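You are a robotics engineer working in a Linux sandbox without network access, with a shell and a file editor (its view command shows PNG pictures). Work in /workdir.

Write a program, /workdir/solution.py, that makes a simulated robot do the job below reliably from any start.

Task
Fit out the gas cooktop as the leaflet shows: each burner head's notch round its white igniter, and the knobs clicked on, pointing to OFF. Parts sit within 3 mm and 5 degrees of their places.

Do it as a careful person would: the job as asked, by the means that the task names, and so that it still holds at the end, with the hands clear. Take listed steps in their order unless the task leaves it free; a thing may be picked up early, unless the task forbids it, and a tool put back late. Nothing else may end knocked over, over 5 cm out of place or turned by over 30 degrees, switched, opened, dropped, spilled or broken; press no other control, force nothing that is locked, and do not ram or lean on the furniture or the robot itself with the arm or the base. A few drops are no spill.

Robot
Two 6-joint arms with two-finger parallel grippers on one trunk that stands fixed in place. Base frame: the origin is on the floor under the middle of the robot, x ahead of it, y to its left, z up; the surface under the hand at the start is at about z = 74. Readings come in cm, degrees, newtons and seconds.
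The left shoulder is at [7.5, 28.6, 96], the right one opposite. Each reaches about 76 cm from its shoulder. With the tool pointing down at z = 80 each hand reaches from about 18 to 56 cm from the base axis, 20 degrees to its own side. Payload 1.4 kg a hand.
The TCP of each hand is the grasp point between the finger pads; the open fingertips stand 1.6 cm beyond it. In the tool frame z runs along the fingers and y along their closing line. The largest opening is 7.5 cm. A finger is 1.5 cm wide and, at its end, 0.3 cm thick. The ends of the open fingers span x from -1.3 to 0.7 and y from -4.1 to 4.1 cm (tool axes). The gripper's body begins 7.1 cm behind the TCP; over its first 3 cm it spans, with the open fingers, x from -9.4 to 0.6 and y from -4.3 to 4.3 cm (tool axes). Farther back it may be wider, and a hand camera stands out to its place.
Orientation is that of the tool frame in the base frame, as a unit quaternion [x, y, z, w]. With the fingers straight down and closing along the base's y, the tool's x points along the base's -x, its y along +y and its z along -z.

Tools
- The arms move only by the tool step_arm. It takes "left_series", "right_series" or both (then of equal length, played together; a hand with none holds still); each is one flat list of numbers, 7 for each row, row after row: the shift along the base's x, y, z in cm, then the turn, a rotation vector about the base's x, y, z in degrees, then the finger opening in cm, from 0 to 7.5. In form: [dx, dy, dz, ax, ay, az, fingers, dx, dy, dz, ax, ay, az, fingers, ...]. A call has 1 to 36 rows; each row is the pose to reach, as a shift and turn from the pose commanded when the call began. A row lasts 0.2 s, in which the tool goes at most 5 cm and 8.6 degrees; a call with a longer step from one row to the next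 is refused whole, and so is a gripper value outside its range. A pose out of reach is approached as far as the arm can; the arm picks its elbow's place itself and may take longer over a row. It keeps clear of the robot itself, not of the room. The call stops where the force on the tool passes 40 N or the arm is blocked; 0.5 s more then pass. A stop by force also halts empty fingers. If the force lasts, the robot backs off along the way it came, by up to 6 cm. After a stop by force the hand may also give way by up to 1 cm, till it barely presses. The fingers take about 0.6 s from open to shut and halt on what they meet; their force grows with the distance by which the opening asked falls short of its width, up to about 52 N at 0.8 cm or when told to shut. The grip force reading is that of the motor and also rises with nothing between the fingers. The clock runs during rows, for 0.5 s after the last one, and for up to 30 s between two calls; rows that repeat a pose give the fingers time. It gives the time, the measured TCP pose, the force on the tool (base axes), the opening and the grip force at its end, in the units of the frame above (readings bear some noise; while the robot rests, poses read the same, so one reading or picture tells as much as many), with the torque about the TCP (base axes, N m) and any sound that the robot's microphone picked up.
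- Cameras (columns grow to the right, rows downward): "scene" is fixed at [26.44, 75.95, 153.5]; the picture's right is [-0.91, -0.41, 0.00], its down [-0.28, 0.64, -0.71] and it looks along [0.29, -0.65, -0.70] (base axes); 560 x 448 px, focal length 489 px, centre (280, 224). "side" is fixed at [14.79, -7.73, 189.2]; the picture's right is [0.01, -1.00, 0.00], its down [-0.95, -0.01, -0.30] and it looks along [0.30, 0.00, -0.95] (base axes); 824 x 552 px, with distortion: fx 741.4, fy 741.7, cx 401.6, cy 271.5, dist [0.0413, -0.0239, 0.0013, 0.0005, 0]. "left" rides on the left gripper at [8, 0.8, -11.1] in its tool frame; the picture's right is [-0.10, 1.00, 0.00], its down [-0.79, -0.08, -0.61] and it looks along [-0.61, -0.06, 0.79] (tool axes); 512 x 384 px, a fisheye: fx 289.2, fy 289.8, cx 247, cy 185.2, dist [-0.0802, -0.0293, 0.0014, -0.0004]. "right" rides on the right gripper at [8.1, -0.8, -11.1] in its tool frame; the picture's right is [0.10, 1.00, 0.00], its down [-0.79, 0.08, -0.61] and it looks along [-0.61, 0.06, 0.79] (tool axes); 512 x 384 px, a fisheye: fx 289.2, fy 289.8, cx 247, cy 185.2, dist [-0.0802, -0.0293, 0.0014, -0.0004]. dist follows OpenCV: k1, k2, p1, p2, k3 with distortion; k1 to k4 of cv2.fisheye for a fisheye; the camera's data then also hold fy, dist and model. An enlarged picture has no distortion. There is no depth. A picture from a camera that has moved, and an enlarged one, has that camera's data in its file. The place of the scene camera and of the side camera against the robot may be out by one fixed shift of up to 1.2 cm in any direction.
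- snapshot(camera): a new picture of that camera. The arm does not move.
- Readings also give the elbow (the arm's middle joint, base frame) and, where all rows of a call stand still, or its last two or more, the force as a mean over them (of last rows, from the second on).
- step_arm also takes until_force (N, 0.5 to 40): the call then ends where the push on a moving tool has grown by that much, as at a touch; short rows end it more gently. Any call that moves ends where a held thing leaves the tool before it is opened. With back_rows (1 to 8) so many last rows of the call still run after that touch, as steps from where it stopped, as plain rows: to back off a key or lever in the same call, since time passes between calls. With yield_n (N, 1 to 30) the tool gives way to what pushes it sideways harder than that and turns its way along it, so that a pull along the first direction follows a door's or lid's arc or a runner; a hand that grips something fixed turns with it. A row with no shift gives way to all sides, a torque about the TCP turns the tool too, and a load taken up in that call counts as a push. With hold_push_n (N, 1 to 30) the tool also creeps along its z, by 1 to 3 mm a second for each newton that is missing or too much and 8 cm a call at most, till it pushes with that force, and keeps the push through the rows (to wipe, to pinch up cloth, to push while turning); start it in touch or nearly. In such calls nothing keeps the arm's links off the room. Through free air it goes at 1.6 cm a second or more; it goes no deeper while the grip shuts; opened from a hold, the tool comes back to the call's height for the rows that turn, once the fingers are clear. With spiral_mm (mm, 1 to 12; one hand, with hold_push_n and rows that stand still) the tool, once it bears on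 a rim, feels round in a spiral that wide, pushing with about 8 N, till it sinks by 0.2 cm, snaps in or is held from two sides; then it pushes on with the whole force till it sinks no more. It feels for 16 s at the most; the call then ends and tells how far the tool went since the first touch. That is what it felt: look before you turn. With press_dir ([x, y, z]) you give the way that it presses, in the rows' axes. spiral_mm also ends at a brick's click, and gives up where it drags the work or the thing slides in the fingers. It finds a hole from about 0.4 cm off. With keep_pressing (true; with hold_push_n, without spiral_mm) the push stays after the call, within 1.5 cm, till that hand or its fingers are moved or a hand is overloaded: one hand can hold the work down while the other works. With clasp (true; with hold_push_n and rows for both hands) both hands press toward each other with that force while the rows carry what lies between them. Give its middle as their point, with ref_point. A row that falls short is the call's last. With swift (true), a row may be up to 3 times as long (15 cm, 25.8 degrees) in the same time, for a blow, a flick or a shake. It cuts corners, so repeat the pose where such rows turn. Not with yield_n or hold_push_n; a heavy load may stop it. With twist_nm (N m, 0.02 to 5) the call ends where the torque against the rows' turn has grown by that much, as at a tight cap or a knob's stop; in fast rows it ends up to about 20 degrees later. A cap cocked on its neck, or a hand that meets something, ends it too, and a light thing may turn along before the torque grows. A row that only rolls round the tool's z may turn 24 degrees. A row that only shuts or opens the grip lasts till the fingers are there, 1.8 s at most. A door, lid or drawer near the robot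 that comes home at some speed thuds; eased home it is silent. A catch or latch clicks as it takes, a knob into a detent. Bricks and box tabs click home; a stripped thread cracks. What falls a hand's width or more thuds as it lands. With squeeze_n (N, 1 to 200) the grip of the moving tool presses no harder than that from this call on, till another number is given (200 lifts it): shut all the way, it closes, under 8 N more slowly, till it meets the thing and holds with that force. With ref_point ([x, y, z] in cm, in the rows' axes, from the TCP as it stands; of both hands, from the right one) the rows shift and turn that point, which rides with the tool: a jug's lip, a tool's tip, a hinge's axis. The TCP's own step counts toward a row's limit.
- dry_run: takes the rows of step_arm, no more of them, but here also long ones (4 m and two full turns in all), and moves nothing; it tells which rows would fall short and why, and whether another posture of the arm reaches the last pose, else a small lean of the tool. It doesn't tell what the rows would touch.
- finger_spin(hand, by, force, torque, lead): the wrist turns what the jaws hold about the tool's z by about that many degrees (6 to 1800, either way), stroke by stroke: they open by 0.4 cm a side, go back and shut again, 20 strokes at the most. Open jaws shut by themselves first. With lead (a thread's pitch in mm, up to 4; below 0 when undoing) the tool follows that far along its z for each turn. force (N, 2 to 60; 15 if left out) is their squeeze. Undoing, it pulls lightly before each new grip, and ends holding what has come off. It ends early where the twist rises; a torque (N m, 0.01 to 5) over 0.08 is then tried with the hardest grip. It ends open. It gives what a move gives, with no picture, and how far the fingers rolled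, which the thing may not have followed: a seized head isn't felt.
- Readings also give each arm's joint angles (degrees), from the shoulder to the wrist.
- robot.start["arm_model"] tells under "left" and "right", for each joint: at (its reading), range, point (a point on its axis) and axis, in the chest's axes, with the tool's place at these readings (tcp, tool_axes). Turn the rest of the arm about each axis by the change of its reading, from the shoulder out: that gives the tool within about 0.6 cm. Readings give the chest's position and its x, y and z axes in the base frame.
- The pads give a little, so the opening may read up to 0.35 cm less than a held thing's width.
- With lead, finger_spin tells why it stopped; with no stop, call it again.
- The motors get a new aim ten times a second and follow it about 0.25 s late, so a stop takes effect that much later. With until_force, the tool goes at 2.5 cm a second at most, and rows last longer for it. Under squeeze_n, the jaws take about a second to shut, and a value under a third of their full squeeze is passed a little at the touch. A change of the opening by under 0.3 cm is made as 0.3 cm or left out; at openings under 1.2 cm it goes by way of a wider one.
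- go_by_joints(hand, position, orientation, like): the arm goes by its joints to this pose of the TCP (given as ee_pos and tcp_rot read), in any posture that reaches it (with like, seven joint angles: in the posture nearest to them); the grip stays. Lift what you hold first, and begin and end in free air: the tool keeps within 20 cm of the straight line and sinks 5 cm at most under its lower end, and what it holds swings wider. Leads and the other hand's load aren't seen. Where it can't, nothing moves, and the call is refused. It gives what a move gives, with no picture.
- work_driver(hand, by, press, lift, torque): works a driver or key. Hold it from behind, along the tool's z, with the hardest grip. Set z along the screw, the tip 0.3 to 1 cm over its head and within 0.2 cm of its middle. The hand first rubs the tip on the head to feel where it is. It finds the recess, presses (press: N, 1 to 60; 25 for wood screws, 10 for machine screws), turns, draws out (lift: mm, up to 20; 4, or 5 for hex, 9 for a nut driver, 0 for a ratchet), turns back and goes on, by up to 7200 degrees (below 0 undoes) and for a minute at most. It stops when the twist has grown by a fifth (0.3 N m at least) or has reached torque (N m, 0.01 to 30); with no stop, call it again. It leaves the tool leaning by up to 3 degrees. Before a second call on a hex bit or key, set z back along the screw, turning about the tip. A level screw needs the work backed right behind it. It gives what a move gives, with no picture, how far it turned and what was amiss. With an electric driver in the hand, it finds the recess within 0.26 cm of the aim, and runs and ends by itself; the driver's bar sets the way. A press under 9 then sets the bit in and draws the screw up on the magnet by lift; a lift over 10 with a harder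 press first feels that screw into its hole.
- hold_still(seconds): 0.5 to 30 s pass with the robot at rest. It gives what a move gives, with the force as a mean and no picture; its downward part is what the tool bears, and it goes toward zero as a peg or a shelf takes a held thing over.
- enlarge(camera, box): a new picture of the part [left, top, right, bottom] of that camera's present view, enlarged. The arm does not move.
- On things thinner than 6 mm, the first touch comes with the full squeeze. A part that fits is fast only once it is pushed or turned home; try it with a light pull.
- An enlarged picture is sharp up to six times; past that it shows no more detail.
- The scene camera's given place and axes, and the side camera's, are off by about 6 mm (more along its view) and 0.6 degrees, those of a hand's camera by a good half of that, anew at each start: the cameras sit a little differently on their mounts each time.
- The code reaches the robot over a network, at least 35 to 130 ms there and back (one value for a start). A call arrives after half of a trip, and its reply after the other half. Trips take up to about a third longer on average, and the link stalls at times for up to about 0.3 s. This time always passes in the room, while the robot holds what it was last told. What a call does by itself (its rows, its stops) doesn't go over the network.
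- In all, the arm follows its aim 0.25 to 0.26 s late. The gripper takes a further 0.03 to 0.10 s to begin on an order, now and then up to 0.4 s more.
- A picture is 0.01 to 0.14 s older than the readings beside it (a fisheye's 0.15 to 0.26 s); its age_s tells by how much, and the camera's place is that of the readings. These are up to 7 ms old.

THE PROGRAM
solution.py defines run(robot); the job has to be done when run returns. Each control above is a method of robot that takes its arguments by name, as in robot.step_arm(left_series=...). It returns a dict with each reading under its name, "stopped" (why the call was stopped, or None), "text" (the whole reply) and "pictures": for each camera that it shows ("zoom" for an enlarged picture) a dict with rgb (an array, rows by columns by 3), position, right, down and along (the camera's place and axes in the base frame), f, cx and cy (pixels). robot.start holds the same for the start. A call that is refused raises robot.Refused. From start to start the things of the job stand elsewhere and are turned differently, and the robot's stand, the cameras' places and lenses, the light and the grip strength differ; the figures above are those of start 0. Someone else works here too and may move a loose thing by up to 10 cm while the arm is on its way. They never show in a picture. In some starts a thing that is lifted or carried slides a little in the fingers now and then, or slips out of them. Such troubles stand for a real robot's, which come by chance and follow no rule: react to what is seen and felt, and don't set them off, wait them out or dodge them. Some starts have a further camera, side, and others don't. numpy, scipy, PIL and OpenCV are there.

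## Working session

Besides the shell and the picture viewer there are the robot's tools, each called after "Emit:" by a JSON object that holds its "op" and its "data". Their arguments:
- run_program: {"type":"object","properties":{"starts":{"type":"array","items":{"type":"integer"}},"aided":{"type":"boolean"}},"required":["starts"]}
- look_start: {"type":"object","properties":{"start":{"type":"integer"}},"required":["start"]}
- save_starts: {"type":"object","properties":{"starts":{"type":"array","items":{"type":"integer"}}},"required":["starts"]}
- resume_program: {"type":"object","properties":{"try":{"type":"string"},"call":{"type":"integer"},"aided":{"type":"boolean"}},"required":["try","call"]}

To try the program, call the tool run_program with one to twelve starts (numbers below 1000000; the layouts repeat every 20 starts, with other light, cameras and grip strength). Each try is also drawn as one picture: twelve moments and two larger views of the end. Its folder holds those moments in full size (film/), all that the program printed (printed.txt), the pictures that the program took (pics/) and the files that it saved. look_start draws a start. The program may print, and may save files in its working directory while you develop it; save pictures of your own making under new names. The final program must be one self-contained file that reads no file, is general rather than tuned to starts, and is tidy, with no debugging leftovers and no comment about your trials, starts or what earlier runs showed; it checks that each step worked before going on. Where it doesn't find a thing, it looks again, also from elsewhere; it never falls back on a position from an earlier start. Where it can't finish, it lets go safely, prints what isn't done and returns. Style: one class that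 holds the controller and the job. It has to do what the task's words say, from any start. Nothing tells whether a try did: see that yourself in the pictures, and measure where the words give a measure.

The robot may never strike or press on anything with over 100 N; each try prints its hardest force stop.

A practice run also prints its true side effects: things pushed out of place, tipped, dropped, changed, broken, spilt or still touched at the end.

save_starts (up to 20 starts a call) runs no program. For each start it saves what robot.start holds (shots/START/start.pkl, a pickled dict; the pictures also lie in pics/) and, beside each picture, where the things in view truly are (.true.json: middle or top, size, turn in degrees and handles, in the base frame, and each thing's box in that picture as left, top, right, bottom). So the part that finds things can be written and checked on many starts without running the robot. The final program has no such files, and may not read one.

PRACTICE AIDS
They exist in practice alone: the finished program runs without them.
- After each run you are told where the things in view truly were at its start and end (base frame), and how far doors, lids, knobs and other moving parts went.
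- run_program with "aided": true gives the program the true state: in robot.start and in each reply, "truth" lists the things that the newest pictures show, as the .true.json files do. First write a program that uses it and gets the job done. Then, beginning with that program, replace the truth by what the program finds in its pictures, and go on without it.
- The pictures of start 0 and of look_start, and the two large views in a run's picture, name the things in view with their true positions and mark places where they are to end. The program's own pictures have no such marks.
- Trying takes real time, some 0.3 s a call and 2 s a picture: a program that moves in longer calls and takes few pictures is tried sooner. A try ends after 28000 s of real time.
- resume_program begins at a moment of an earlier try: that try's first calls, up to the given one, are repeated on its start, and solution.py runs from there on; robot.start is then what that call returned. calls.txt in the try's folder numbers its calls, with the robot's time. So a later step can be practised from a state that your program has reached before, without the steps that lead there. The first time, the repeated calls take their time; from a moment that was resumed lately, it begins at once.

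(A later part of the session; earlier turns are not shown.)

```bash
cd /workdir && wc -l src/*.py dev/tail.py && cat src/a_head.py src/b_geom.py src/c_shape.py
```

```text
    15 src/a_head.py
    80 src/b_geom.py
   155 src/c_shape.py
   349 src/d_vision.py
   127 src/e_models.py
   250 src/f_kin.py
  1040 src/g_job.py
   134 dev/tail.py
  2150 total
"""Fit out a gas cooktop: burner heads, flame rings, caps, grates and knobs, in the leaflet's order.

Parts and cooktop are located by fitting their edges in camera pictures. The hand camera measures
the hand against the work before every grasp and the held part against its seat before every
placement, so that neither the arms' nor the cameras' calibration has to be trusted.
Lengths are in cm, poses are 4 x 4 matrices, and angles are in degrees unless stated.
"""
import itertools
from types import SimpleNamespace

import cv2
import numpy as np
from scipy.spatial import ConvexHull
from scipy.spatial.transform import Rotation


# ---------------------------------------------------------------------------------------------
# Rigid motions
# ---------------------------------------------------------------------------------------------

UP = np.array([0.0, 0.0, 1.0])


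def pose(position=(0, 0, 0), rotation=None):
    result = np.eye(4)
    result[:3, 3] = position
    if rotation is not None:
        result[:3, :3] = rotation
    return result


def turn(vector):
    """Rotation matrix of a rotation vector in degrees."""
    return cv2.Rodrigues(np.radians(np.asarray(vector, float)))[0]


def turn_of(rotation):
    return Rotation.from_matrix(rotation).as_rotvec(degrees=True)


def level_pose(position, yaw=0.0):
    return pose(position, turn(UP * yaw))


def inverse(frame):
    return pose(-frame[:3, :3].T @ frame[:3, 3], frame[:3, :3].T)


def apply(frame, points):
    return np.asarray(points, float) @ frame[:3, :3].T + frame[:3, 3]


def shifted(frame, shift):
    return pose(frame[:3, 3] + shift, frame[:3, :3])


def norm(vectors):
    return np.sqrt(np.sum(np.square(vectors), axis=-1))


def wrap(angle, period=360.0):
    return (angle + period / 2) % period - period / 2


def yaw_of(frame):
    return np.degrees(np.arctan2(frame[1, 0] - frame[0, 1], frame[0, 0] + frame[1, 1]))


def lean_of(frame):
    return np.degrees(np.arccos(np.clip(frame[2, 2], -1, 1)))


def leans_otherwise(frame, others):
    return all(other[:3, 2] @ frame[:3, 2] < 0.9 for other in others)


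def swing(start, end):
    """The shortest rotation that takes one unit vector to another."""
    axis = np.cross(start, end)
    return turn(axis / max(norm(axis), 1e-9) * np.degrees(np.arctan2(norm(axis), start @ end)))


def blend(start, end, share):
    rotation = turn_of(end[:3, :3] @ start[:3, :3].T)
    return pose(start[:3, 3] + (end - start)[:3, 3] * share, turn(rotation * share) @ start[:3, :3])


def pose_distance(first, second):
    """How far poses are apart, in cm; a turn counts as the way of a point 5 cm from its axis."""
    difference = first - second
    return np.hypot(norm(difference[..., :3, 3]), 3.5 * norm(norm(difference[..., :3, :3])))


def square(centre, half):
    return np.asarray(centre) + [(x, y, 0) for x in (-half, half) for y in (-half, half)]

# ---------------------------------------------------------------------------------------------
# Shapes and the edges that they show
# ---------------------------------------------------------------------------------------------

RING = np.array([turn(UP * angle)[0] for angle in range(0, 360, 30)])


def make_shape(lathes=(), solids=(), lines=(), notch=None):
    """Build a shape.

    lathes: (x, y, profile) with a profile of (radius, z) corners, turned about a vertical axis.
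    solids: convex bodies, each given by its corners; they only hide edges.
    lines: straight edges as pairs of points.
    notch: (root radius, half width) of a slot cut into the lathes on their -x side.
    """
    circles, cones = [], []
    for x, y, profile in lathes:
        circles += [(x, y, r, z) for r, z in profile if r > 0]
        cones += [(x, y, *a, *b) for a, b in zip(profile, profile[1:])]
    shape = SimpleNamespace(circles=np.array(circles, float).reshape(-1, 4),
                            cones=np.array(cones, float).reshape(-1, 6),
                            solids=[hull_solid(corners) for corners in solids],
                            lines=np.array(lines, float).reshape(-1, 2, 3), notch=notch)
    shape.points = np.vstack([*(RING * r + [x, y, z] for x, y, r, z in circles), *shape.lines, *solids])
    shape.corners = box_corners(shape.points.min(0), shape.points.max(0))
    shape.middle = shape.corners.mean(0)
    return shape


def box_corners(low, high):
    return np.array(list(itertools.product(*zip(low, high))), float)


def box_edges(low, high):
    return [(a, b) for a, b in itertools.combinations(box_corners(low, high), 2)
            if np.sum(a != b) == 1]


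def hull_solid(corners):
    faces = np.unique(ConvexHull(corners).equations.round(6), axis=0)
    return faces[:, :3], -faces[:, 3]


def around(shape, frame, margin):
    """Points that enclose a shape, with a margin."""
    half = shape.corners[-1] - shape.middle
    if len(shape.circles) and np.ptp(shape.circles[:, :2], axis=0).max() == 0:
        rim = shape.middle + RING * (half + margin)
        return apply(frame, np.vstack([rim + UP * side * (half[2] + margin / 2) for side in (-1, 1)]))
    return apply(frame, box_corners(shape.corners[0] - margin, shape.corners[-1] + margin))


def height_span(shape, frame):
    heights = apply(frame, shape.points)[:, 2]
    return heights.min(), heights.max()


def resting(shape, point, rotation):
    """The pose in which a shape, turned as given, stands on level ground at a point."""
    frame = pose(-rotation @ shape.middle * [1, 1, 0], rotation)
    return shifted(frame, point - UP * height_span(shape, frame)[0])


def middle_of(shape, frame):
    return apply(frame, shape.middle)


def turned_over(shape, frame):
    return frame @ pose(2 * shape.middle * UP, turn([180, 0, 0]))


def polygon_edges(corners):
    return list(zip(corners, corners[1:] + corners[:1]))


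def in_notch(shape, x, y):
    root, half_width = shape.notch
    return (x < 0.01 - root) & (np.abs(y) < half_width + 0.01)


def hidden(shape, points, eye, slack=0.03):
    """Tell for each point whether the shape lies between it and the eye (in the shape's frame)."""
    rays = eye - points
    length = norm(rays)[:, None]
    rays = rays / length
    result = np.zeros(len(points), bool)
    with np.errstate(divide="ignore", invalid="ignore"):
        if len(shape.cones):
            cx, cy, r0, z0, r1, z1 = shape.cones.T
            px, py, pz = points[:, :1] - cx, points[:, 1:2] - cy, points[:, 2:] - z0
            dx, dy, dz = rays[:, :1], rays[:, 1:2], rays[:, 2:]
            flat = z0 == z1
            slope = np.where(flat, 0, (r1 - r0) / (z1 - z0))
            radius, growth = r0 + slope * pz, slope * dz
            a = dx * dx + dy * dy - growth * growth
            b = px * dx + py * dy - radius * growth
            root = np.sqrt(b * b - a * (px * px + py * py - radius * radius))
            for sign in (-1, 1):
                way = np.where(flat, -pz / dz, (sign * root - b) / a)
                x, y = px + way * dx, py + way * dy
                share = np.where(flat, (np.hypot(x, y) - r0) / (r1 - r0),
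                                 (pz + way * dz) / (z1 - z0))
                hit = (way > slack) & (way < length) & (share >= 0) & (share <= 1)
                if shape.notch:
                    hit &= ~in_notch(shape, x, y)
                result |= hit.any(1)
        for normals, offsets in shape.solids:
            rate = rays @ normals.T + 1e-12
            way = (offsets - points @ normals.T) / rate
            enter = np.where(rate < 0, way, 0).max(1)
            leave = np.where(rate > 0, way, length).min(1)
            result |= leave > np.maximum(enter, 0) + slack
    return result


def cone_outlines(cones, eye):
    """The straight lines along which the eye sees the cones' sides turn away."""
    cx, cy, r0, z0, r1, z1 = cones[np.abs(cones[:, 3] - cones[:, 5]) > 0.1].T
    cosine = (r0 + (r1 - r0) / (z1 - z0) * (eye[2] - z0)) / np.hypot(eye[0] - cx, eye[1] - cy)
    lines = []
    for sign in (-1, 1):
        angle = np.arctan2(eye[1] - cy, eye[0] - cx) + sign * np.arccos(np.clip(cosine, -1, 1))
        ends = [np.c_[cx + r * np.cos(angle), cy + r * np.sin(angle), z]
                for r, z in ((r0, z0), (r1, z1))]
        lines.append(np.stack(ends, 1)[np.abs(cosine) < 1])
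    return np.concatenate(lines)


def spread(lengths, spacing, least):
    """Evenly spaced samples on several curves: each one's curve and its share of that curve."""
    counts = np.maximum(least, np.round(lengths / spacing)).astype(int)
    index = np.repeat(np.arange(len(counts)), counts)
    return index, (np.arange(len(index)) - (np.cumsum(counts) - counts)[index] + 0.5) / counts[index]


def edge_samples(shape, eye, pixel, spacing):
    """Points and tangents on all edges, about `spacing` pixels apart; a pixel spans `pixel` rad."""
    x, y, r, z = shape.circles.T
    index, share = spread(2 * np.pi * r / norm(np.c_[x, y, z] - eye), spacing * pixel, 10)
    cos, sin = np.cos(2 * np.pi * share), np.sin(2 * np.pi * share)
    points = np.c_[x[index] + r[index] * cos, y[index] + r[index] * sin, z[index]]
    tangents = np.c_[-sin, cos, 0 * cos]
    lines = np.concatenate([cone_outlines(shape.cones, eye), shape.lines])
    along = lines[:, 1] - lines[:, 0]
    sight = lines.mean(1) - eye
    index, share = spread(norm(np.cross(along, sight)) / norm(sight) ** 2, spacing * pixel, 0)
    turned = len(points) + np.searchsorted(index, len(lines) - len(shape.lines))
    points = np.vstack([points, lines[index, 0] + along[index] * share[:, None]])
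    tangents = np.vstack([tangents, along[index] / norm(along[index])[:, None]])
    keep = np.ones(len(points), bool)
    if shape.notch:
        keep[:turned] = ~in_notch(shape, points[:turned, 0], points[:turned, 1])
    return points[keep], tangents[keep]
```

```bash
cd /workdir && cat src/d_vision.py
```

```text
# ---------------------------------------------------------------------------------------------
# Fitting shapes to pictures
# ---------------------------------------------------------------------------------------------

YAWS = np.arange(0, 360, 2.0)
CLEAR = 0.5    # the share of its edges by which a thing is seen beyond doubt
ALIKE = 0.2    # the likeness by which a thing is known that lies any way up


def camera_frame(picture):
    axes = np.column_stack([picture["right"], picture["down"], picture["along"]])
    return pose(picture["position"], Rotation.from_matrix(axes).as_matrix())


def make_view(picture, frame, screens=()):
    """Prepare an undistorted picture for fitting; screens are (shape, pose) pairs in the way."""
    rgb = np.asarray(picture["rgb"])
    return SimpleNamespace(rgb=rgb, frame=frame, f=picture["f"], size=np.array(rgb.shape[1::-1]),
                           centre=np.array([picture["cx"], picture["cy"]]) - 0.5,
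                           screens=list(screens), cache={})


def gradients(view):
    """Colour gradients, in units of the weakest edge worth trusting."""
    if "gradients" not in view.cache:
        tone = view.rgb.astype(np.float32)
        level = cv2.GaussianBlur(tone.mean(2), (0, 0), 6)[..., None] + 20
        tone = cv2.GaussianBlur(tone, (0, 0), 0.8)
        gx, gy = (cv2.Sobel(tone, cv2.CV_32F, *order, scale=1 / 8) / level
                  for order in ((1, 0), (0, 1)))
        grain = np.percentile(np.sqrt((gx * gx + gy * gy).sum(2))[::3, ::3], 40)
        floor = np.float32(max(0.02, 3.5 * grain))
        view.cache["gradients"] = gx / floor, gy / floor
    return view.cache["gradients"]


def project(view, points):
    local = apply(inverse(view.frame), points)
    return local[..., :2] / np.maximum(local[..., 2:], 1e-3) * view.f + view.centre


def sight_lines(view, pixels):
    flat = (np.asarray(pixels, float) - view.centre) / view.f
    rays = np.concatenate([flat, np.ones_like(flat[..., :1])], -1) @ view.frame[:3, :3].T
    return rays / norm(rays)[..., None]


def along_sight(view, point, height):
    """Where the line of sight through a point reaches a height."""
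    eye = view.frame[:3, 3]
    return eye + (point - eye) * (height - eye[2]) / (point[2] - eye[2])


def screened(view, points):
    """Tell for each point whether one of the view's screens hides it."""
    result = np.zeros(len(points), bool)
    for shape, frame in view.screens:
        back = inverse(frame)
        result |= hidden(shape, apply(back, points), apply(back, view.frame[:3, 3]))
    return result


def visible_edges(view, shape, frame, spacing=5.0, border=3):
    """Points and tangents (in the shape's frame) of the edges that the view should show."""
    eye = apply(inverse(frame), view.frame[:3, 3])
    points, tangents = edge_samples(shape, eye, 1 / view.f, spacing)
    placed = apply(frame, points)
    pixels = project(view, placed)
    keep = np.all((pixels > border) & (pixels < view.size - 1 - border), 1)
    keep &= (placed - view.frame[:3, 3]) @ view.frame[:3, 2] > 3
    keep[keep] = ~hidden(shape, points[keep], eye)
    keep[keep] = ~screened(view, placed[keep])
    return points[keep], tangents[keep]


def edge_pixels(view, frame, points, tangents):
    """Picture positions and unit normals of edge samples."""
    pixels = project(view, apply(frame, points))
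    along = project(view, apply(frame, points + 0.01 * tangents)) - pixels
    return pixels, along[:, ::-1] * [1, -1] / np.maximum(norm(along), 1e-9)[:, None]


def edge_rates(view, frame, points, normals):
    """How fast edge samples move along their normals as the shape shifts and turns (in rad)."""
    to_camera = inverse(view.frame) @ frame
    local = apply(to_camera, points)
    slope = np.c_[normals, -np.sum(normals * local[:, :2], 1) / local[:, 2]]
    slope = slope * view.f / local[:, 2:] @ to_camera[:3, :3]
    return np.c_[slope, np.cross(points, slope)]


def edges_along(view, pixels, normals, span):
    """Rightly oriented edges at each pixel within `span` along each normal.

    Gives their exact offsets and how clear they are (0 to 1; 0 where there is none).
    """
    offsets = np.arange(-span - 1, span + 2.0)
    grid = (pixels[:, None] + normals[:, None] * offsets[:, None]).astype(np.float32)
    gx, gy = (cv2.remap(part, grid, None, cv2.INTER_LINEAR) for part in gradients(view))
    nx, ny = normals[:, None, :1], normals[:, None, 1:]
    strength = norm(gx * nx + gy * ny) - 1.2 * norm(gy * nx - gx * ny)
    before, here, after = strength[:, :-2], strength[:, 1:-1], strength[:, 2:]
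    clarity = np.where((here >= before) & (here > after) & (here > 0.3), here / (abs(here) + 1), 0)
    bend = np.minimum(before + after - 2 * here, -1e-6)
    return offsets[1:-1] + np.clip(0.5 * (before - after) / bend, -0.5, 0.5), clarity


def nearest_edges(view, pixels, normals, reach):
    """Offset along each normal to the likeliest edge, and how clear that edge is."""
    offsets, clarity = edges_along(view, pixels, normals, int(np.ceil(2.5 * reach)))
    pick = np.arange(len(pixels)), np.argmax(clarity * np.exp(-0.5 * (offsets / reach) ** 2), 1)
    return offsets[pick], clarity[pick]


def edge_support(view, shape, frame):
    """The pixels of the edge samples that should show, and how well each one does (0 to 1)."""
    points, tangents = visible_edges(view, shape, frame)
    if len(points) == 0:
        return np.zeros((0, 2)), np.zeros(0)
    pixels, normals = edge_pixels(view, frame, points, tangents)
    offset, clarity = nearest_edges(view, pixels, normals, 1.0)
    return pixels, np.minimum(1.5 * clarity, 1) * np.exp(-0.5 * (offset / 0.9) ** 2)


def likeness(view, shape, frame, known=()):
    """How well a pose is borne out, mostly by its outline: about 0.5 at best, and 0 for chance.

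    Edges that run along those of known things, given as (shape, pose), count for nothing.
    """
    pixels, support = edge_support(view, shape, frame)
    outline = ConvexHull(project(view, apply(frame, shape.points)))
    outer = (pixels @ outline.equations[:, :2].T + outline.equations[:, 2]).max(1) > -1.5
    worth = np.where(outer, support - 0.5, 0.5 * (support - 0.25))
    for other, place in known:
        edges = project(view, apply(place, visible_edges(view, other, place, 2.0)[0]))
        worth *= norm(pixels[:, None] - edges).min(1, initial=np.inf) > 2
    return 5 * worth.sum() / outline.area


def deviation(prior, frame):
    away = inverse(prior) @ frame
    return np.r_[away[:3, 3], np.radians(turn_of(away[:3, :3]))]


def stiffness_of(doubt):
    return 1 / np.r_[doubt[:3], np.radians(doubt[3:])] ** 2


def stepped(frame, step):
    return frame @ pose(step[:3], turn(np.degrees(step[3:])))


def refine(view, shape, start, prior, doubt, reaches=(4, 2.5, 1.5, 1.0)):
    """Fit a shape's pose to the nearest edges of a view.

    The fit begins at `start` and is held near `prior` by `doubt`: the expected errors along
    (cm) and about (degrees) the shape's own axes.
    """
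    frame, stiffness = start, stiffness_of(doubt)
    for reach in reaches:
        points, tangents = visible_edges(view, shape, frame)
        for _ in range(3 if len(points) else 0):
            pixels, normals = edge_pixels(view, frame, points, tangents)
            offset, clarity = nearest_edges(view, pixels, normals, reach)
            rates = edge_rates(view, frame, points, normals)
            weight = (clarity / (1 + (offset / (0.6 * reach)) ** 2) / reach) ** 2
            frame = stepped(frame, np.linalg.solve(
                np.diag(stiffness) + rates.T @ (rates * weight[:, None]),
                rates.T @ (weight * offset) - stiffness * deviation(prior, frame)))
    support = edge_support(view, shape, frame)[1]
    return SimpleNamespace(pose=frame, score=support.sum() / max(len(support), 25),
                           count=support.sum())


def settle(view, shape, start, prior, doubt, reach):
    """Search at random, ever more narrowly, among poses that move the edges by some `reach` pixels."""
    points, tangents = visible_edges(view, shape, start, 8.0)
    if len(points) < 8:
        return start
    pixels, normals = edge_pixels(view, start, points, tangents)
    rates, stiffness = edge_rates(view, start, points, normals), stiffness_of(doubt)
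    span = int(3 * reach)
    support = np.minimum(1.5 * edges_along(view, pixels, normals, span)[1], 1)
    support = np.pad(support, ((0, 0), (1, 1)))
    rows = np.arange(len(points)) * support.shape[1] + span + 1.5
    random, steps, away = np.random.default_rng(0), np.zeros((1, 6)), deviation(prior, start)
    for size, keep in zip(reach * np.array([1, 0.6, 0.35, 0.2]), (40, 20, 10, 1)):
        slack = max(size / 3.5, 1)
        near = np.max([np.roll(support, by, 1) * np.exp(-0.5 * (by / slack) ** 2)
                       for by in range(-int(2 * slack), int(2 * slack) + 1)], 0).ravel()
        scatter = np.linalg.inv(4 * rates.T @ rates / len(points) / size ** 2 + np.diag(stiffness))
        draws = random.normal(size=(1500, 6)) @ np.linalg.cholesky(scatter).T
        steps = np.vstack([steps, draws + steps[random.integers(len(steps), size=len(draws))]])
        scores = near[(np.clip(steps @ rates.T, -span - 1, span + 1) + rows).astype(int)].mean(1)
        steps = steps[np.argsort(0.002 * (away + steps) ** 2 @ stiffness - scores)[:keep]]
    return stepped(start, steps[0])


def convincing(fit, guess):
    """A weak fit, as of a dark part in shadow, counts only where the part was expected."""
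    return fit.score > CLEAR or (fit.score > 0.33 and pose_distance(fit.pose, guess) < 0.5)


def merit(fit):
    """Rewards a fit for the edges that it explains and charges it for those that are missing."""
    return fit.count * (1 - 0.5 / max(fit.score, 0.01))


def orientation_field(view, shrink):
    """Edge directions in a reduced picture, as doubled-angle vectors; clear edges all count alike."""
    if "edges" not in view.cache:
        gx, gy = gradients(view)
        xx, yy, xy = (gx * gx).sum(2), (gy * gy).sum(2), (gx * gy).sum(2)
        angle, strength = np.arctan2(2 * xy, xx - yy) / 2, np.sqrt(xx + yy)
        across = np.dstack([np.cos(angle), np.sin(angle)])
        grid = np.dstack(np.meshgrid(*map(np.arange, view.size))).astype(np.float32)
        flanks = [cv2.remap(strength, grid + side * across, None, cv2.INTER_LINEAR) for side in (1, -1)]
        crest = strength >= np.maximum(*flanks)
        view.cache["edges"] = np.dstack([xx - yy, 2 * xy]) * (crest / (xx + yy + 1.5))[..., None]
    if shrink not in view.cache:
        field = cv2.GaussianBlur(view.cache["edges"], (0, 0), 0.8 * shrink) * 2.5 * shrink
        field = field[shrink // 2::shrink, shrink // 2::shrink]
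        view.cache[shrink] = field / np.maximum(norm(field), 1)[..., None]
    return view.cache[shrink]


def slide_match(view, pixels, normals, reach, shrink, peaks=1):
    """Slide edge samples over the picture by up to `reach` pixels; give the best (score, shift)."""
    span = int(reach / shrink) + 1
    field = orientation_field(view, shrink)
    cells = np.round((pixels - shrink // 2) / shrink).astype(int)
    keep = np.all((cells > -span) & (cells < np.array(field.shape[1::-1]) + span), 1)
    if keep.sum() < 12:
        return []
    cells, normals = cells[keep] + 2 * span, normals[keep]
    low, high = cells.min(0), cells.max(0) + 1
    template = np.zeros((*(high - low)[::-1], 2), np.float32)
    template[cells[:, 1] - low[1], cells[:, 0] - low[0]] = np.c_[
        normals[:, 0] ** 2 - normals[:, 1] ** 2, 2 * normals.prod(1)]
    field = cv2.copyMakeBorder(field, *[2 * span] * 4, cv2.BORDER_CONSTANT)
    window = field[low[1] - span:high[1] + span, low[0] - span:high[0] + span]
    scores = cv2.matchTemplate(window, template, cv2.TM_CCORR) * keep.mean() / np.sum(template ** 2)
    found = []
    for _ in range(peaks):
        _, score, _, place = cv2.minMaxLoc(scores)
        cv2.circle(scores, place, 5, -1.0, -1)
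        found.append((score, (np.array(place) - span) * shrink))
    return found


def find(view, shape, guess, doubt, tries=40):
    """Fit a shape that may lie well off the guess: by some 2.5 times the doubt.

    Outlines of varied distance and orientation are slid over the view, and the best are followed up.
    """
    doubt, eye = np.asarray(doubt, float), view.frame[:3, 3]
    sight = apply(guess, shape.middle) - eye
    reach = 2.5 * doubt[:3].max() * view.f / min(norm(sight), 40) + 6
    reach = min(reach, 0.35 * view.size.min())
    shrink = int(np.clip(reach / 20, 2, 5))
    points, tangents = visible_edges(view, shape, guess, 2.0 * shrink, -reach / 2)
    draws = np.random.default_rng(0).normal(size=(tries if len(points) else 0, 6)) * doubt
    matches = []
    for draw in draws * np.linspace(0, 1, len(draws))[:, None] ** 0.3 * 1.3:
        frame = guess @ pose(draw[:3], turn(draw[3:]))
        pixels, normals = edge_pixels(view, frame, points, tangents)
        middle = pixels.mean(0)
        for score, shift in slide_match(view, pixels, normals, reach, shrink):
            rotation = swing(*sight_lines(view, [middle, middle + shift]))
            matches.append((score, pose(eye - rotation @ eye, rotation) @ frame))
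    starts, outlines = [], []
    for _, frame in sorted(matches, key=lambda match: -match[0]):
        outline = project(view, apply(frame, points))
        if len(starts) < 7 and all(norm(outline - other).mean() > 2 * shrink for other in outlines):
            starts.append(frame)
            outlines.append(outline)
    fits = []
    for start in starts[:2] + [guess] + starts[2:]:
        start = settle(view, shape, start, guess, doubt, 3 * shrink)
        fits.append(refine(view, shape, start, guess, doubt))
        fits.sort(key=lambda fit: -fit.score)
        if len(fits) > 1 and fits[1].score > max(0.6, fits[0].score - 0.01):
            return fits[0]
    start = settle(view, shape, fits[0].pose, guess, doubt, 4 * shrink)
    return max(fits[0], refine(view, shape, start, guess, doubt), key=lambda fit: fit.score)


def plan_view(view, centre, half_size, scale):
    """Redraw a picture as seen straight down from its camera, at `scale` pixels per cm."""
    eye = view.frame[:3, 3]
    size = int(2 * half_size * scale)
    picture = {"rgb": np.zeros((size, size, 3)), "f": scale * (eye[2] - centre[2]),
               "cx": size / 2 - scale * (centre[0] - eye[0]),
               "cy": size / 2 + scale * (centre[1] - eye[1])}
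    plan = make_view(picture, pose(eye, np.diag([1.0, -1.0, -1.0])))
    rays = sight_lines(plan, np.dstack(np.meshgrid(np.arange(size), np.arange(size))))
    grid = project(view, eye + 100 * rays).astype(np.float32)
    plan.rgb = cv2.remap(view.rgb, grid, None, cv2.INTER_LINEAR, borderMode=cv2.BORDER_REPLICATE)
    return plan


def scan(plan, shape, frame, reach, peaks):
    """The likeliest (score, pose) of a shape within `reach` cm, sideways, of a pose."""
    points, tangents = visible_edges(plan, shape, frame, 3.0, -plan.size[0])
    scale = plan.f / (plan.frame[2, 3] - apply(frame, shape.middle)[2])
    matches = slide_match(plan, *edge_pixels(plan, frame, points, tangents), reach * scale, 2, peaks)
    return [(score, shifted(frame, np.r_[shift * [1, -1] / scale, 0])) for score, shift in matches]


def support_all_round(view, shape, frame, points, tangents):
    """For each of YAWS and each edge sample: whether it should show, and how well it does."""
    rotations = Rotation.from_rotvec(YAWS[:, None] * UP, degrees=True).as_matrix()
    eyes = np.repeat(apply(inverse(frame), view.frame[:3, 3]) @ rotations, len(points), 0)
    shown = ~hidden(shape, np.tile(points, (len(YAWS), 1)), eyes)
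    points, tangents = ((vectors @ rotations.transpose(0, 2, 1)).reshape(-1, 3)
                        for vectors in (points, tangents))
    shown &= ~screened(view, apply(frame, points))
    reach = max(1.2, 0.05 * view.f / norm(frame[:3, 3] - view.frame[:3, 3]))
    offset, clarity = nearest_edges(view, *edge_pixels(view, frame, points, tangents), reach)
    support = np.minimum(1.5 * clarity, 1) * np.exp(-0.5 * (offset / reach) ** 2) * shown
    return shown.reshape(len(YAWS), -1), support.reshape(len(YAWS), -1)


def rim_gaps(view, shape, frame):
    """For each of YAWS, the evidence that the rim breaks off where the notch would then be."""
    _, _, radius, z = shape.circles[shape.circles[:, 2] > shape.notch[0]].T
    whole = SimpleNamespace(**{**vars(shape), "notch": None})
    shown, support = support_all_round(view, whole, frame, np.c_[-radius, 0 * z, z],
                                       np.tile([0.0, 1.0, 0.0], (len(z), 1)))
    half = int(np.degrees(np.arcsin(shape.notch[1] / radius.max())) / YAWS[1])
    shown, support = (np.mean([np.roll(each, by, 0) for by in range(1 - half, half)], 0)
                      for each in (shown, support))
    flanks = np.minimum(*(np.roll(support, side * (2 * half + 1), 0) for side in (1, -1)))
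    return 8 * np.sum(0.6 * flanks * shown - support, 1)


def best_yaw(view, shape, frame):
    """Turn a round shape to where its notch or pointer shows; give that pose and the evidence."""
    along = shape.lines[:, 1] - shape.lines[:, 0]
    index, share = spread(norm(along), 0.1, 2)
    points = shape.lines[index, 0] + along[index] * share[:, None]
    shown, support = support_all_round(view, shape, frame, points, along[index])
    evidence = np.sum(support - 0.4 * shown, 1)
    if shape.notch:
        evidence += rim_gaps(view, shape, frame)
    yaw = YAWS[np.argmax(evidence)]
    rival = evidence[np.abs(wrap(YAWS - yaw)) > 30].max()
    return frame @ level_pose((0, 0, 0), yaw), evidence.max() - max(rival, 0)
```

```bash
cd /workdir && cat src/e_models.py src/f_kin.py
```

```text
# ---------------------------------------------------------------------------------------------
# The cooktop, its parts and its surroundings
#
# The cooktop's frame lies on its plate, between the burners, with x to the back and y to the
# left. A part's frame lies at the middle of its foot and is parallel to the cooktop's when the
# part is in place. Obstacles are upright blocks: rows of x, y, half length, half width, corner
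# radius and top.
# ---------------------------------------------------------------------------------------------

TABLE = 74.0
PLATE = 3.6
BURNERS = {"large": (10.0, 0.0), "small": (-10.0, 0.6)}    # y, and by how much its radii are less
STEMS = [(-12.35, 4.5), (-12.35, -4.5)]
FEET = list(itertools.product((7.4, -7.4), repeat=2))


def make_kind(name, shape, width, height, grips, blocks=None, yaws=None, reversible=False):
    """A kind of part.

    grips: (x, y, fingertip height, cost) of the places where the fingers take it.
    yaws: the turns in which it fits its seat; any turn will do if left out.
    reversible: it is the same upside down.
    """
    return SimpleNamespace(name=name, shape=shape, width=width, height=height, grips=grips,
                           yaws=yaws, reversible=reversible, is_round=blocks is None,
                           blocks=np.array(blocks or [(0, 0, 0, 0, width / 2, height)], float))


def head_kind(size):
    less = BURNERS[size][1]
    rim, boss, root, half = 2.8 - less, 2.0 - less, 2.2 - less, 0.45
    mouth = np.sqrt(rim ** 2 - half ** 2)
    notch = [(-mouth, half), (-root, half), (-root, -half), (-mouth, -half)]
    lines = [((*a, z), (*b, z)) for a, b in zip(notch, notch[1:]) for z in (1, 2)]
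    lines += [((*corner, 1), (*corner, 2)) for corner in notch]
    profile = [(0, 0), (0.77, 0), (0.91, 0.14), (0.91, 1), (rim - 0.04, 1), (rim, 1.04),
               (rim, 1.95), (rim - 0.05, 2), (boss, 2), (boss, 2.35), (boss - 0.15, 2.5), (0, 2.5)]
    shape = make_shape([(0, 0, profile)], lines=lines, notch=(root, half))
    return make_kind(size + " burner head", shape, 2 * rim, 2.5, [(0, 0, 0.7, 0)], yaws=[0])


def ring_kind(size):
    rim, bore = np.array([2.7, 2.065]) - BURNERS[size][1]
    profile = [(bore, 0.1), (bore + 0.1, 0), (rim, 0), (rim, 1.25), (rim - 0.05, 1.3),
               (bore + 0.1, 1.3), (bore, 1.2), (bore, 0.1)]
    return make_kind(size + " flame ring", make_shape([(0, 0, profile)]), 2 * rim, 1.3,
                     [(0, 0, 0.3, 0)], reversible=True)


def cap_kind(size):
    rim, plug = np.array([2.85, 2.01]) - BURNERS[size][1]
    profile = [(0, 0), (plug - 0.15, 0), (plug, 0.15), (plug, 0.6), (rim - 0.05, 0.6), (rim, 0.65),
               (rim, 1.2), (rim - 0.2, 1.4), (0, 1.4)]
    return make_kind(size + " burner cap", make_shape([(0, 0, profile)]), 2 * rim, 1.4,
                     [(0, 0, 0.4, 0)])


def knob_kind():
    profile = [(0, 1.3), (0.37, 1.3), (0.37, 0.13), (0.5, 0), (1.8, 0), (1.8, 1.25), (1.67, 1.39),
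               (1.7, 1.45), (1.7, 2.2), (1.5, 2.4), (0, 2.4)]
    pointer = [(x, y, 2.436) for x, y in ((0.09, 0.145), (1.52, 0.145), (1.52, -0.145), (0.09, -0.145))]
    shape = make_shape([(0, 0, profile)], lines=polygon_edges(pointer))
    grips = [(0, 0, 0.35, 0), (0, 0, 1.3, 2), (0.15, 0, 1.65, 6), (0.4, 0, 1.85, 12), (0.5, 0, 2, 25)]
    return make_kind("control knob", shape, 3.6, 2.4, grips, yaws=[0])


def grate_kind():
    quarter = [((7.03, -7.77, 1.0), (7.77, 7.77, 1.81)), ((7.03, -0.314, 1.81), (7.77, 0.314, 5.69)),
               ((1.84, -0.314, 4.81), (7.77, 0.314, 5.69))]
    boxes = [np.array(box) @ np.round(turn(UP * yaw)) for box in quarter for yaw in range(0, 360, 90)]
    feet = [(x, y, [(0, 0), (0.3, 0), (0.39, 0.1), (0.39, 1.0)]) for x, y in FEET]
    shape = make_shape(feet, [box_corners(*box) for box in boxes],
                       [edge for box in boxes for edge in box_edges(*box)])
    grips = [(-2.4, 0, 4.55, 0), (-4.6, 0, 4.55, 1.5), (-6.9, 0, 4.3, 4),
             (-4.2, 7.4, 0.65, 9), (-4.2, -7.4, 0.65, 9)]
    blocks = [(0, 0, 7.8, 7.8, 0, 1.8), (0, 0, 7.8, 0.3, 0, 5.8), (0, 0, 0.3, 7.8, 0, 5.8)]
    return make_kind("burner grate", shape, 0.63, 5.8, grips, blocks, [0, 90, 180, 270])


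def cooktop_kind(with_plate):
    """The cooktop; its plate's rounded border helps to find it but would blur a close fit."""
    lathes, lines, blocks = [], [], [(-3, 0, 12.05, 19.95, 0, 0), (-3, 0, 11.5, 19.4, 0, 0.2)]
    cup = [(0.95, 0), (0.95, 0.36), (0.735, 0.36), (0.55, 0.18), (0.55, 0)]
    for y, less in BURNERS.values():
        lathes += [(0, y, [(4 - less, 0.02), (1.99 - less, 0.02), (1.99 - less, 1.05),
                           (1.95 - less, 1.09), (1.17, 1.09), (0.97, 0.89), (0.97, 0.02)]),
                   (less - 2.6, y, [(0.247, 0.02), (0.247, 1.89), (0.14, 2), (0, 2)])]
        lathes += [(x, y + aside, cup) for x, aside in FEET]
        blocks += [(0, y, 0, 0, 2 - less, 1.1), (less - 2.6, y, 0, 0, 0.25, 2)]
    for x, y in STEMS:
        lathes.append((x, y, [(0.36, 0), (0.36, 1.38), (0, 1.38)]))
        lines.append(((x + 0.24, y - 0.26, 1.38), (x + 0.24, y + 0.26, 1.38)))
        lines += polygon_edges([(-10.22, y + 0.43, 0), (-9.47, y, 0), (-10.22, y - 0.43, 0)])
        blocks.append((x, y, 0, 0, 0.4, 1.4))
    if with_plate:
        lines += polygon_edges([(-15.05, 19.95, 0), (9.05, 19.95, 0), (9.05, -19.95, 0),
                                (-15.05, -19.95, 0)])
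    return make_kind("cooktop", make_shape(lathes, lines=lines), 40, 2, [], blocks)


def strip_kind():
    box = (-1.8, -7, 0), (1.8, 7, 1.1)
    lines = box_edges(*box)
    for y in (4.2, -4.2):
        lines += polygon_edges(list(0.98 * RING + [0, y, 1.1]))
    return make_kind("wooden strip", make_shape(solids=[box_corners(*box)], lines=lines), 14, 1.1,
                     [], [(0, 0, 1.8, 7, 0, 1.1)], [0, 180])


def leaflet_kind():
    """The leaflet with the borders of its panels; it leans back from its frame's y axis."""
    slope = turn([0, 30, 0])
    lines = polygon_edges([(0, 21.2, 0), (0, 21.2, 30), (0, -21.2, 30), (0, -21.2, 0)])
    lines += [((0, y, 0.8), (0, y, 27)) for y in np.linspace(-20.25, 20.25, 5)]
    lines += [((0, -20.25, z), (0, 20.25, z)) for z in (0.8, 13.9, 27)]
    steps = [(up * slope[0, 2] + 6, 0, 6, 21.2, 0, (up + 3) * slope[2, 2]) for up in range(0, 30, 3)]
    return make_kind("leaflet", make_shape(lines=np.array(lines) @ slope.T), 42.4, 26, [], steps)


COOKTOP, COOKTOP_OUTLINE = cooktop_kind(False), cooktop_kind(True)
COOKTOP_BODY = make_shape(solids=[box_corners((-15, -19.9, -0.5), (9, 19.9, -0.15))])
STRIP, LEAFLET, KNOB, GRATE = strip_kind(), leaflet_kind(), knob_kind(), grate_kind()
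HEADS, RINGS, CAPS = ({size: make(size) for size in BURNERS}
                      for make in (head_kind, ring_kind, cap_kind))
ROUND_KINDS = [*HEADS.values(), *RINGS.values(), *CAPS.values(), KNOB]


# ---------------------------------------------------------------------------------------------
# The arms: reach, bulk and grasps
# ---------------------------------------------------------------------------------------------

SIDES = {"left": 1, "right": -1}
WIDEST = 7.5
HEADINGS = np.arange(0, 360, 10)
TURNS = np.array([level_pose((0, 0, 0), heading) for heading in HEADINGS])
TILTS = np.r_[-36:0:12, 0:66:5]
# Sections of a finger: tool z, its back's x, and its inner and outer face beyond half the opening.
FINGER = np.array([(1.6, -0.79, -0.02, 0.29), (-1.0, -2.88, 0.07, 0.76), (-3.5, -5.24, 0.25, 1.8),
                   (-7.1, -8.6, 0.4, 3.0)])
FINGER_FRONT = 0.62
PALM = (-9.4, -4.8, -20), (1.2, 4.8, -7.1)
HAND_CAMERA = [(x, y, z) for x, z in ((8.4, -10.55), (9.95, -12.5), (8, -14), (6.5, -12.1))
               for y in (2.2, -2.2)]
CHASSIS = np.array([(3, 0, 14.5, 43, 0, 88, 0)], float)


def shoulder(hand):
    return np.array([6.0, 30.0 * SIDES[hand], 96.0])


def tool_pose(position, heading, tilt):
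    """The fingers close level and lean from straight down by `tilt`, toward `heading`."""
    return pose(position, turn(UP * heading) @ turn([0, 180 - tilt, 0]))


def joint_room(hand, frames):
    """The least distance of any joint from its limit, in degrees; a cm of reach counts as 5."""
    upper, fore, link = 26.4, 25.224, 7.4
    axes = frames[..., :3, :3]
    wrist = frames[..., :3, 3] - axes @ [4.4, 0, 16.63] - shoulder(hand)
    radius = norm(wrist[..., :2])
    outward = wrist * [1, 1, 0] / radius[..., None]
    along = axes[..., 2]
    side = np.arcsin(np.clip(np.cross(outward, along)[..., 2], -1, 1))
    pitch = np.arctan2(-along[..., 2], np.sum(along * outward, -1))
    out, up = radius - 2 - link * np.cos(pitch), wrist[..., 2] + link * np.sin(pitch)
    span = np.hypot(out, up)
    bend = np.arccos(np.clip((span ** 2 - upper ** 2 - fore ** 2) / (2 * upper * fore), -1, 1))
    lean = np.arctan2(out, up) - np.arctan2(fore * np.sin(bend), upper + fore * np.cos(bend))
    unrolled = -np.sin(pitch)[..., None] * outward - np.cos(pitch)[..., None] * UP
    roll = np.arctan2(np.sum(np.cross(unrolled, axes[..., 0]) * along, -1),
                      np.sum(unrolled * axes[..., 0], -1))
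    side, pitch, bend, lean, roll = np.degrees([side, pitch, bend, lean, roll])
    return np.min([5 * (upper + fore - span), 3 * (radius - 10), 161 - bend, 103 - abs(lean - 15),
                   88 - abs(pitch - lean - bend + 76.24), 88 - abs(side), 118 - abs(roll)], axis=0)


def finger_points(opening):
    """Points all over both fingers, in the tool's frame."""
    points = []
    for z in (1.6, 0.8, 0, -1, -2.2, -3.5, -5.2, -7.1):
        back, inner, outer = (np.interp(-z, -FINGER[:, 0], column) for column in FINGER.T[1:])
        points += [(x, side * (opening / 2 + y), z) for side in (1, -1) for y in (inner, outer)
                   for x in np.linspace(back, FINGER_FRONT, int(2 - back / 1.7))]
    points += [(FINGER_FRONT, side * opening / 2, z) for side in (1, -1) for z in (-0.35, -0.7, -1.4, -1.8)]
    return np.array(points)


def tips_of(tool):
    """The height of the fingers' lowest point."""
    return apply(tool, finger_points(0))[:, 2].min()


def bulk_points():
    """Points on the gripper's body and camera, in the tool's frame."""
    (back, right, _), (front, left, z) = PALM
    face = itertools.product(np.linspace(back, front, 4), np.linspace(right, left, 4), [z])
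    return np.vstack([list(face), box_corners(*PALM), HAND_CAMERA])


def gripper_shape(opening):
    """The gripper as its own camera sees it: the fingers' edges, and what hides the work."""
    lines, solids = [], [box_corners(*PALM)]
    for side in (1, -1):
        def corner(x, y, z):
            return x, side * (opening / 2 + y), z
        back = [corner(x, inner, z) for z, x, inner, _ in FINGER]
        crest = [corner(FINGER_FRONT, outer, z) for z, _, _, outer in FINGER]
        tip, heel = corner(FINGER_FRONT, -0.04, 1.6), corner(FINGER_FRONT, 0.2, -3)
        outline = [*back[2::-1], tip, *crest[:2], corner(FINGER_FRONT, 1.58, -3)]
        lines += [*zip(outline, outline[1:]), (tip, heel)]
        flank = [corner(x, inner + 0.3, z) for z, x, inner, _ in FINGER]
        front = [corner(FINGER_FRONT, inner, z) for z, _, inner, _ in FINGER]
        solids += [np.array([part[i:i + 2] for part in (back, crest, flank, front)]).reshape(-1, 3)
                   for i in range(3)]
    return make_shape(lines=lines), make_shape(solids=solids)


def outline_points(kind):
    """Points on the underside of a part, in its own frame."""
    if kind.is_round:
        return RING * kind.width / 2
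    edge = np.linspace(*kind.shape.corners[[0, -1], 0], 9)
    return np.array([(x, y, 0) for x in edge for y in edge])


def blocks_of(thing):
    """A thing's obstacle blocks in the base frame, each with its yaw as a last column."""
    blocks = np.c_[thing.kind.blocks, np.full(len(thing.kind.blocks), yaw_of(thing.pose))]
    if lean_of(thing.pose) > 8:
        points = apply(thing.pose, thing.kind.shape.points)
        middle = apply(thing.pose, thing.kind.shape.middle)[:2]
        return np.array([[*middle, 0, 0, norm(points[:, :2] - middle).max(), points[:, 2].max(), 0]])
    blocks[:, :2] = apply(thing.pose, blocks[:, :3] * [1, 1, 0])[:, :2]
    blocks[:, 5] += thing.pose[2, 3]
    return blocks


def gaps(points, blocks):
    """How far each point is beside and above each block."""
    x, y, half_x, half_y, radius, top, yaw = blocks.T
    dx, dy = points[..., :1] - x, points[..., 1:2] - y
    cos, sin = np.cos(np.radians(yaw)), np.sin(np.radians(yaw))
    beside = np.hypot(np.maximum(abs(dx * cos + dy * sin) - half_x, 0),
                      np.maximum(abs(dy * cos - dx * sin) - half_y, 0)) - radius
    return np.maximum(beside, 0), points[..., 2:] - top


def spread_over(frames, points):
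    """The points as carried by each of several frames."""
    return points @ np.swapaxes(frames[..., :3, :3], -1, -2) + frames[..., None, :3, 3]


def clearance(frames, opening, blocks):
    """The room that the gripper has in each pose.

    The fingertips' height is set by sight, so a little room under them is worth a lot.
    """
    room = []
    for points, worth, loss in ((finger_points(opening), 5, 0), (bulk_points(), 1, 0.5)):
        beside, above = gaps(spread_over(frames, points), blocks)
        room.append(np.hypot(beside, worth * np.maximum(above, 0)).min((-1, -2)) - loss)
    return np.minimum(*room)


def width_in(kind, grasp):
    """A part's width between the jaws: they take it by its rim, or else by its faces."""
    return kind.height if kind.is_round and abs(grasp[2, 1]) > 0.8 else kind.width


def opening_for(kind, grasp=np.eye(4)):
    return float(np.clip(width_in(kind, grasp) + 1.7, 2.8, WIDEST))


def pad_of(tilt):
    """The point between the fingertips that goes to the grip, in the tool's frame."""
    return np.interp(tilt, [-30, 30], [-0.58, 0.42]), 0, 1.6


def grasps_of(kind):
    """Tool poses in the part's frame by grip, heading and tilt, and what speaks against each."""
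    frames = np.zeros((len(kind.grips), len(HEADINGS), len(TILTS), 4, 4))
    costs = np.zeros(frames.shape[:3])
    for i, (x, y, height, cost) in enumerate(kind.grips):
        for j, tilt in enumerate(TILTS):
            tool = tool_pose((0, 0, 0), 0, tilt)
            pad = apply(tool, pad_of(tilt))
            frames[i, :, j] = TURNS @ shifted(tool, [x - pad[0], y, height - tips_of(tool)])
            costs[i, :, j] = cost + ((tilt - 15) / 25) ** 2 + 8 * (tilt < 0)
    if not kind.is_round:
        costs[:, HEADINGS % 90 != 0] = costs[:, :, TILTS < 20] = np.inf
    return frames, costs


def seating_costs(kind):
    """What speaks against a grasp, by heading and tilt, where the part goes into its seat.

    A knob is pressed on from above with the burners in view; a head's igniter is not to be touched.
    """
    heading, tilt = np.meshgrid(abs(wrap(HEADINGS)), TILTS, indexing="ij")
    barred = (tilt < 0) | (bool(kind.shape.notch) & (abs(heading - 90) < 25))
    pressing = 0.8 * np.maximum(tilt - 30, 0) + 0.25 * np.maximum(heading - 80, 0)
    return np.where(barred, np.inf, pressing * (kind is KNOB))


def level_grasps(kind, frame, by_faces):
    """Grasps with level jaws, by the widest rim or the faces, on a round part that lies any way up."""
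    _, _, radius, z = kind.shape.circles.T
    waist = apply(frame, UP * (kind.height / 2 if by_faces else z[radius > radius.max() - 0.01].mean()))
    floor = height_span(kind.shape, frame)[0] + 0.25
    tools = []
    for heading, tilt in itertools.product(range(0, 360, 5), range(-40, 56, 5)):
        tool = tool_pose((0, 0, 0), heading, tilt)
        slant = abs(tool[:3, 1] @ frame[:3, 2])
        if slant > 0.996 if by_faces else slant < 0.06:
            tool = shifted(tool, waist - apply(tool, (0, 0, 1.1)))
            tools.append(shifted(tool, UP * max(0, floor - tips_of(tool))))
    return inverse(frame) @ np.reshape(tools, (-1, 4, 4))


def postures(kind, fallen):
    """The orientations in which to look for a thing that stands upright or may have fallen."""
    if not kind.is_round:
        return [turn(UP * yaw) for yaw in range(0, kind.yaws[1], 6)]
    leans = [18, 35, 62, 90] + ([] if kind.reversible else [120, 145, 165, 180])
    return [np.eye(3)] + [turn(UP * yaw) @ turn([0, lean, 0]) for lean in leans if fallen
                          for yaw in range(0, 360, 24 if lean < 180 else 360)]


def matched(kind, goal, frame):
    """The goal, turned as the part is if its turn does not matter."""
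    return goal if kind.yaws else goal @ level_pose((0, 0, 0), yaw_of(inverse(goal) @ frame))


def misfit(kind, frame, goal):
    """The farthest that any point of a part's outline is from where it should be."""
    points = outline_points(kind)
    return norm(apply(frame, points) - apply(goal, points)).max()


def line_between(start, goal, step=3.0, angle=6.0):
    """Poses that lead straight from one pose to another; the first is left out."""
    shift, rotation = goal[:3, 3] - start[:3, 3], turn_of(goal[:3, :3] @ start[:3, :3].T)
    count = int(max(norm(shift) / step, norm(rotation) / angle)) + 1
    return [blend(start, goal, share) for share in np.arange(1, count + 1) / count]


def arc_between(hand, start, goal):
    """Poses that swing round the arm's base from one pose to another; the first is left out."""
    base, ends, rests = shoulder(hand) * [1, 1, 0], [], []
    for frame in (start, goal):
        x, y, z = frame[:3, 3] - base
        bearing = np.degrees(np.arctan2(y, x))
        heading = bearing + wrap(np.degrees(np.arctan2(-frame[0, 1], frame[1, 1])) - bearing)
        ends.append(np.array([np.hypot(x, y), z, bearing, heading]))
        rests.append(turn(-UP * heading) @ frame[:3, :3])
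    change, nod = ends[1] - ends[0], turn_of(rests[1] @ rests[0].T)
    length = norm([*change[:2], np.radians(change[2]) * max(ends[0][0], ends[1][0])])
    count = int(max(length / 3, np.hypot(change[3], norm(nod)) / 6)) + 1
    frames = []
    for share in np.arange(1, count + 1) / count:
        radius, z, bearing, heading = ends[0] + change * share
        frames.append(pose(base + turn(UP * bearing) @ [radius, 0, z],
                           turn(UP * heading) @ turn(nod * share) @ rests[0]))
    return frames


def lens_pixels(lens, local):
    """Where points, given in a camera's frame, show in its own (distorted) picture."""
    off_axis = np.arctan2(norm(local[:, :2]), local[:, 2])
    k1, k2 = lens.get("dist", (0, 0))[:2]
    radius = np.minimum(off_axis, 1.2)
    radius = radius if lens.get("model") == "fisheye" else np.tan(np.minimum(radius, 0.9))
    radius = radius * (1 + k1 * radius ** 2 + k2 * radius ** 4) * lens["f"]
    return local[:, :2] * (radius / (norm(local[:, :2]) + 1e-9))[:, None] + [lens["cx"], lens["cy"]]
```

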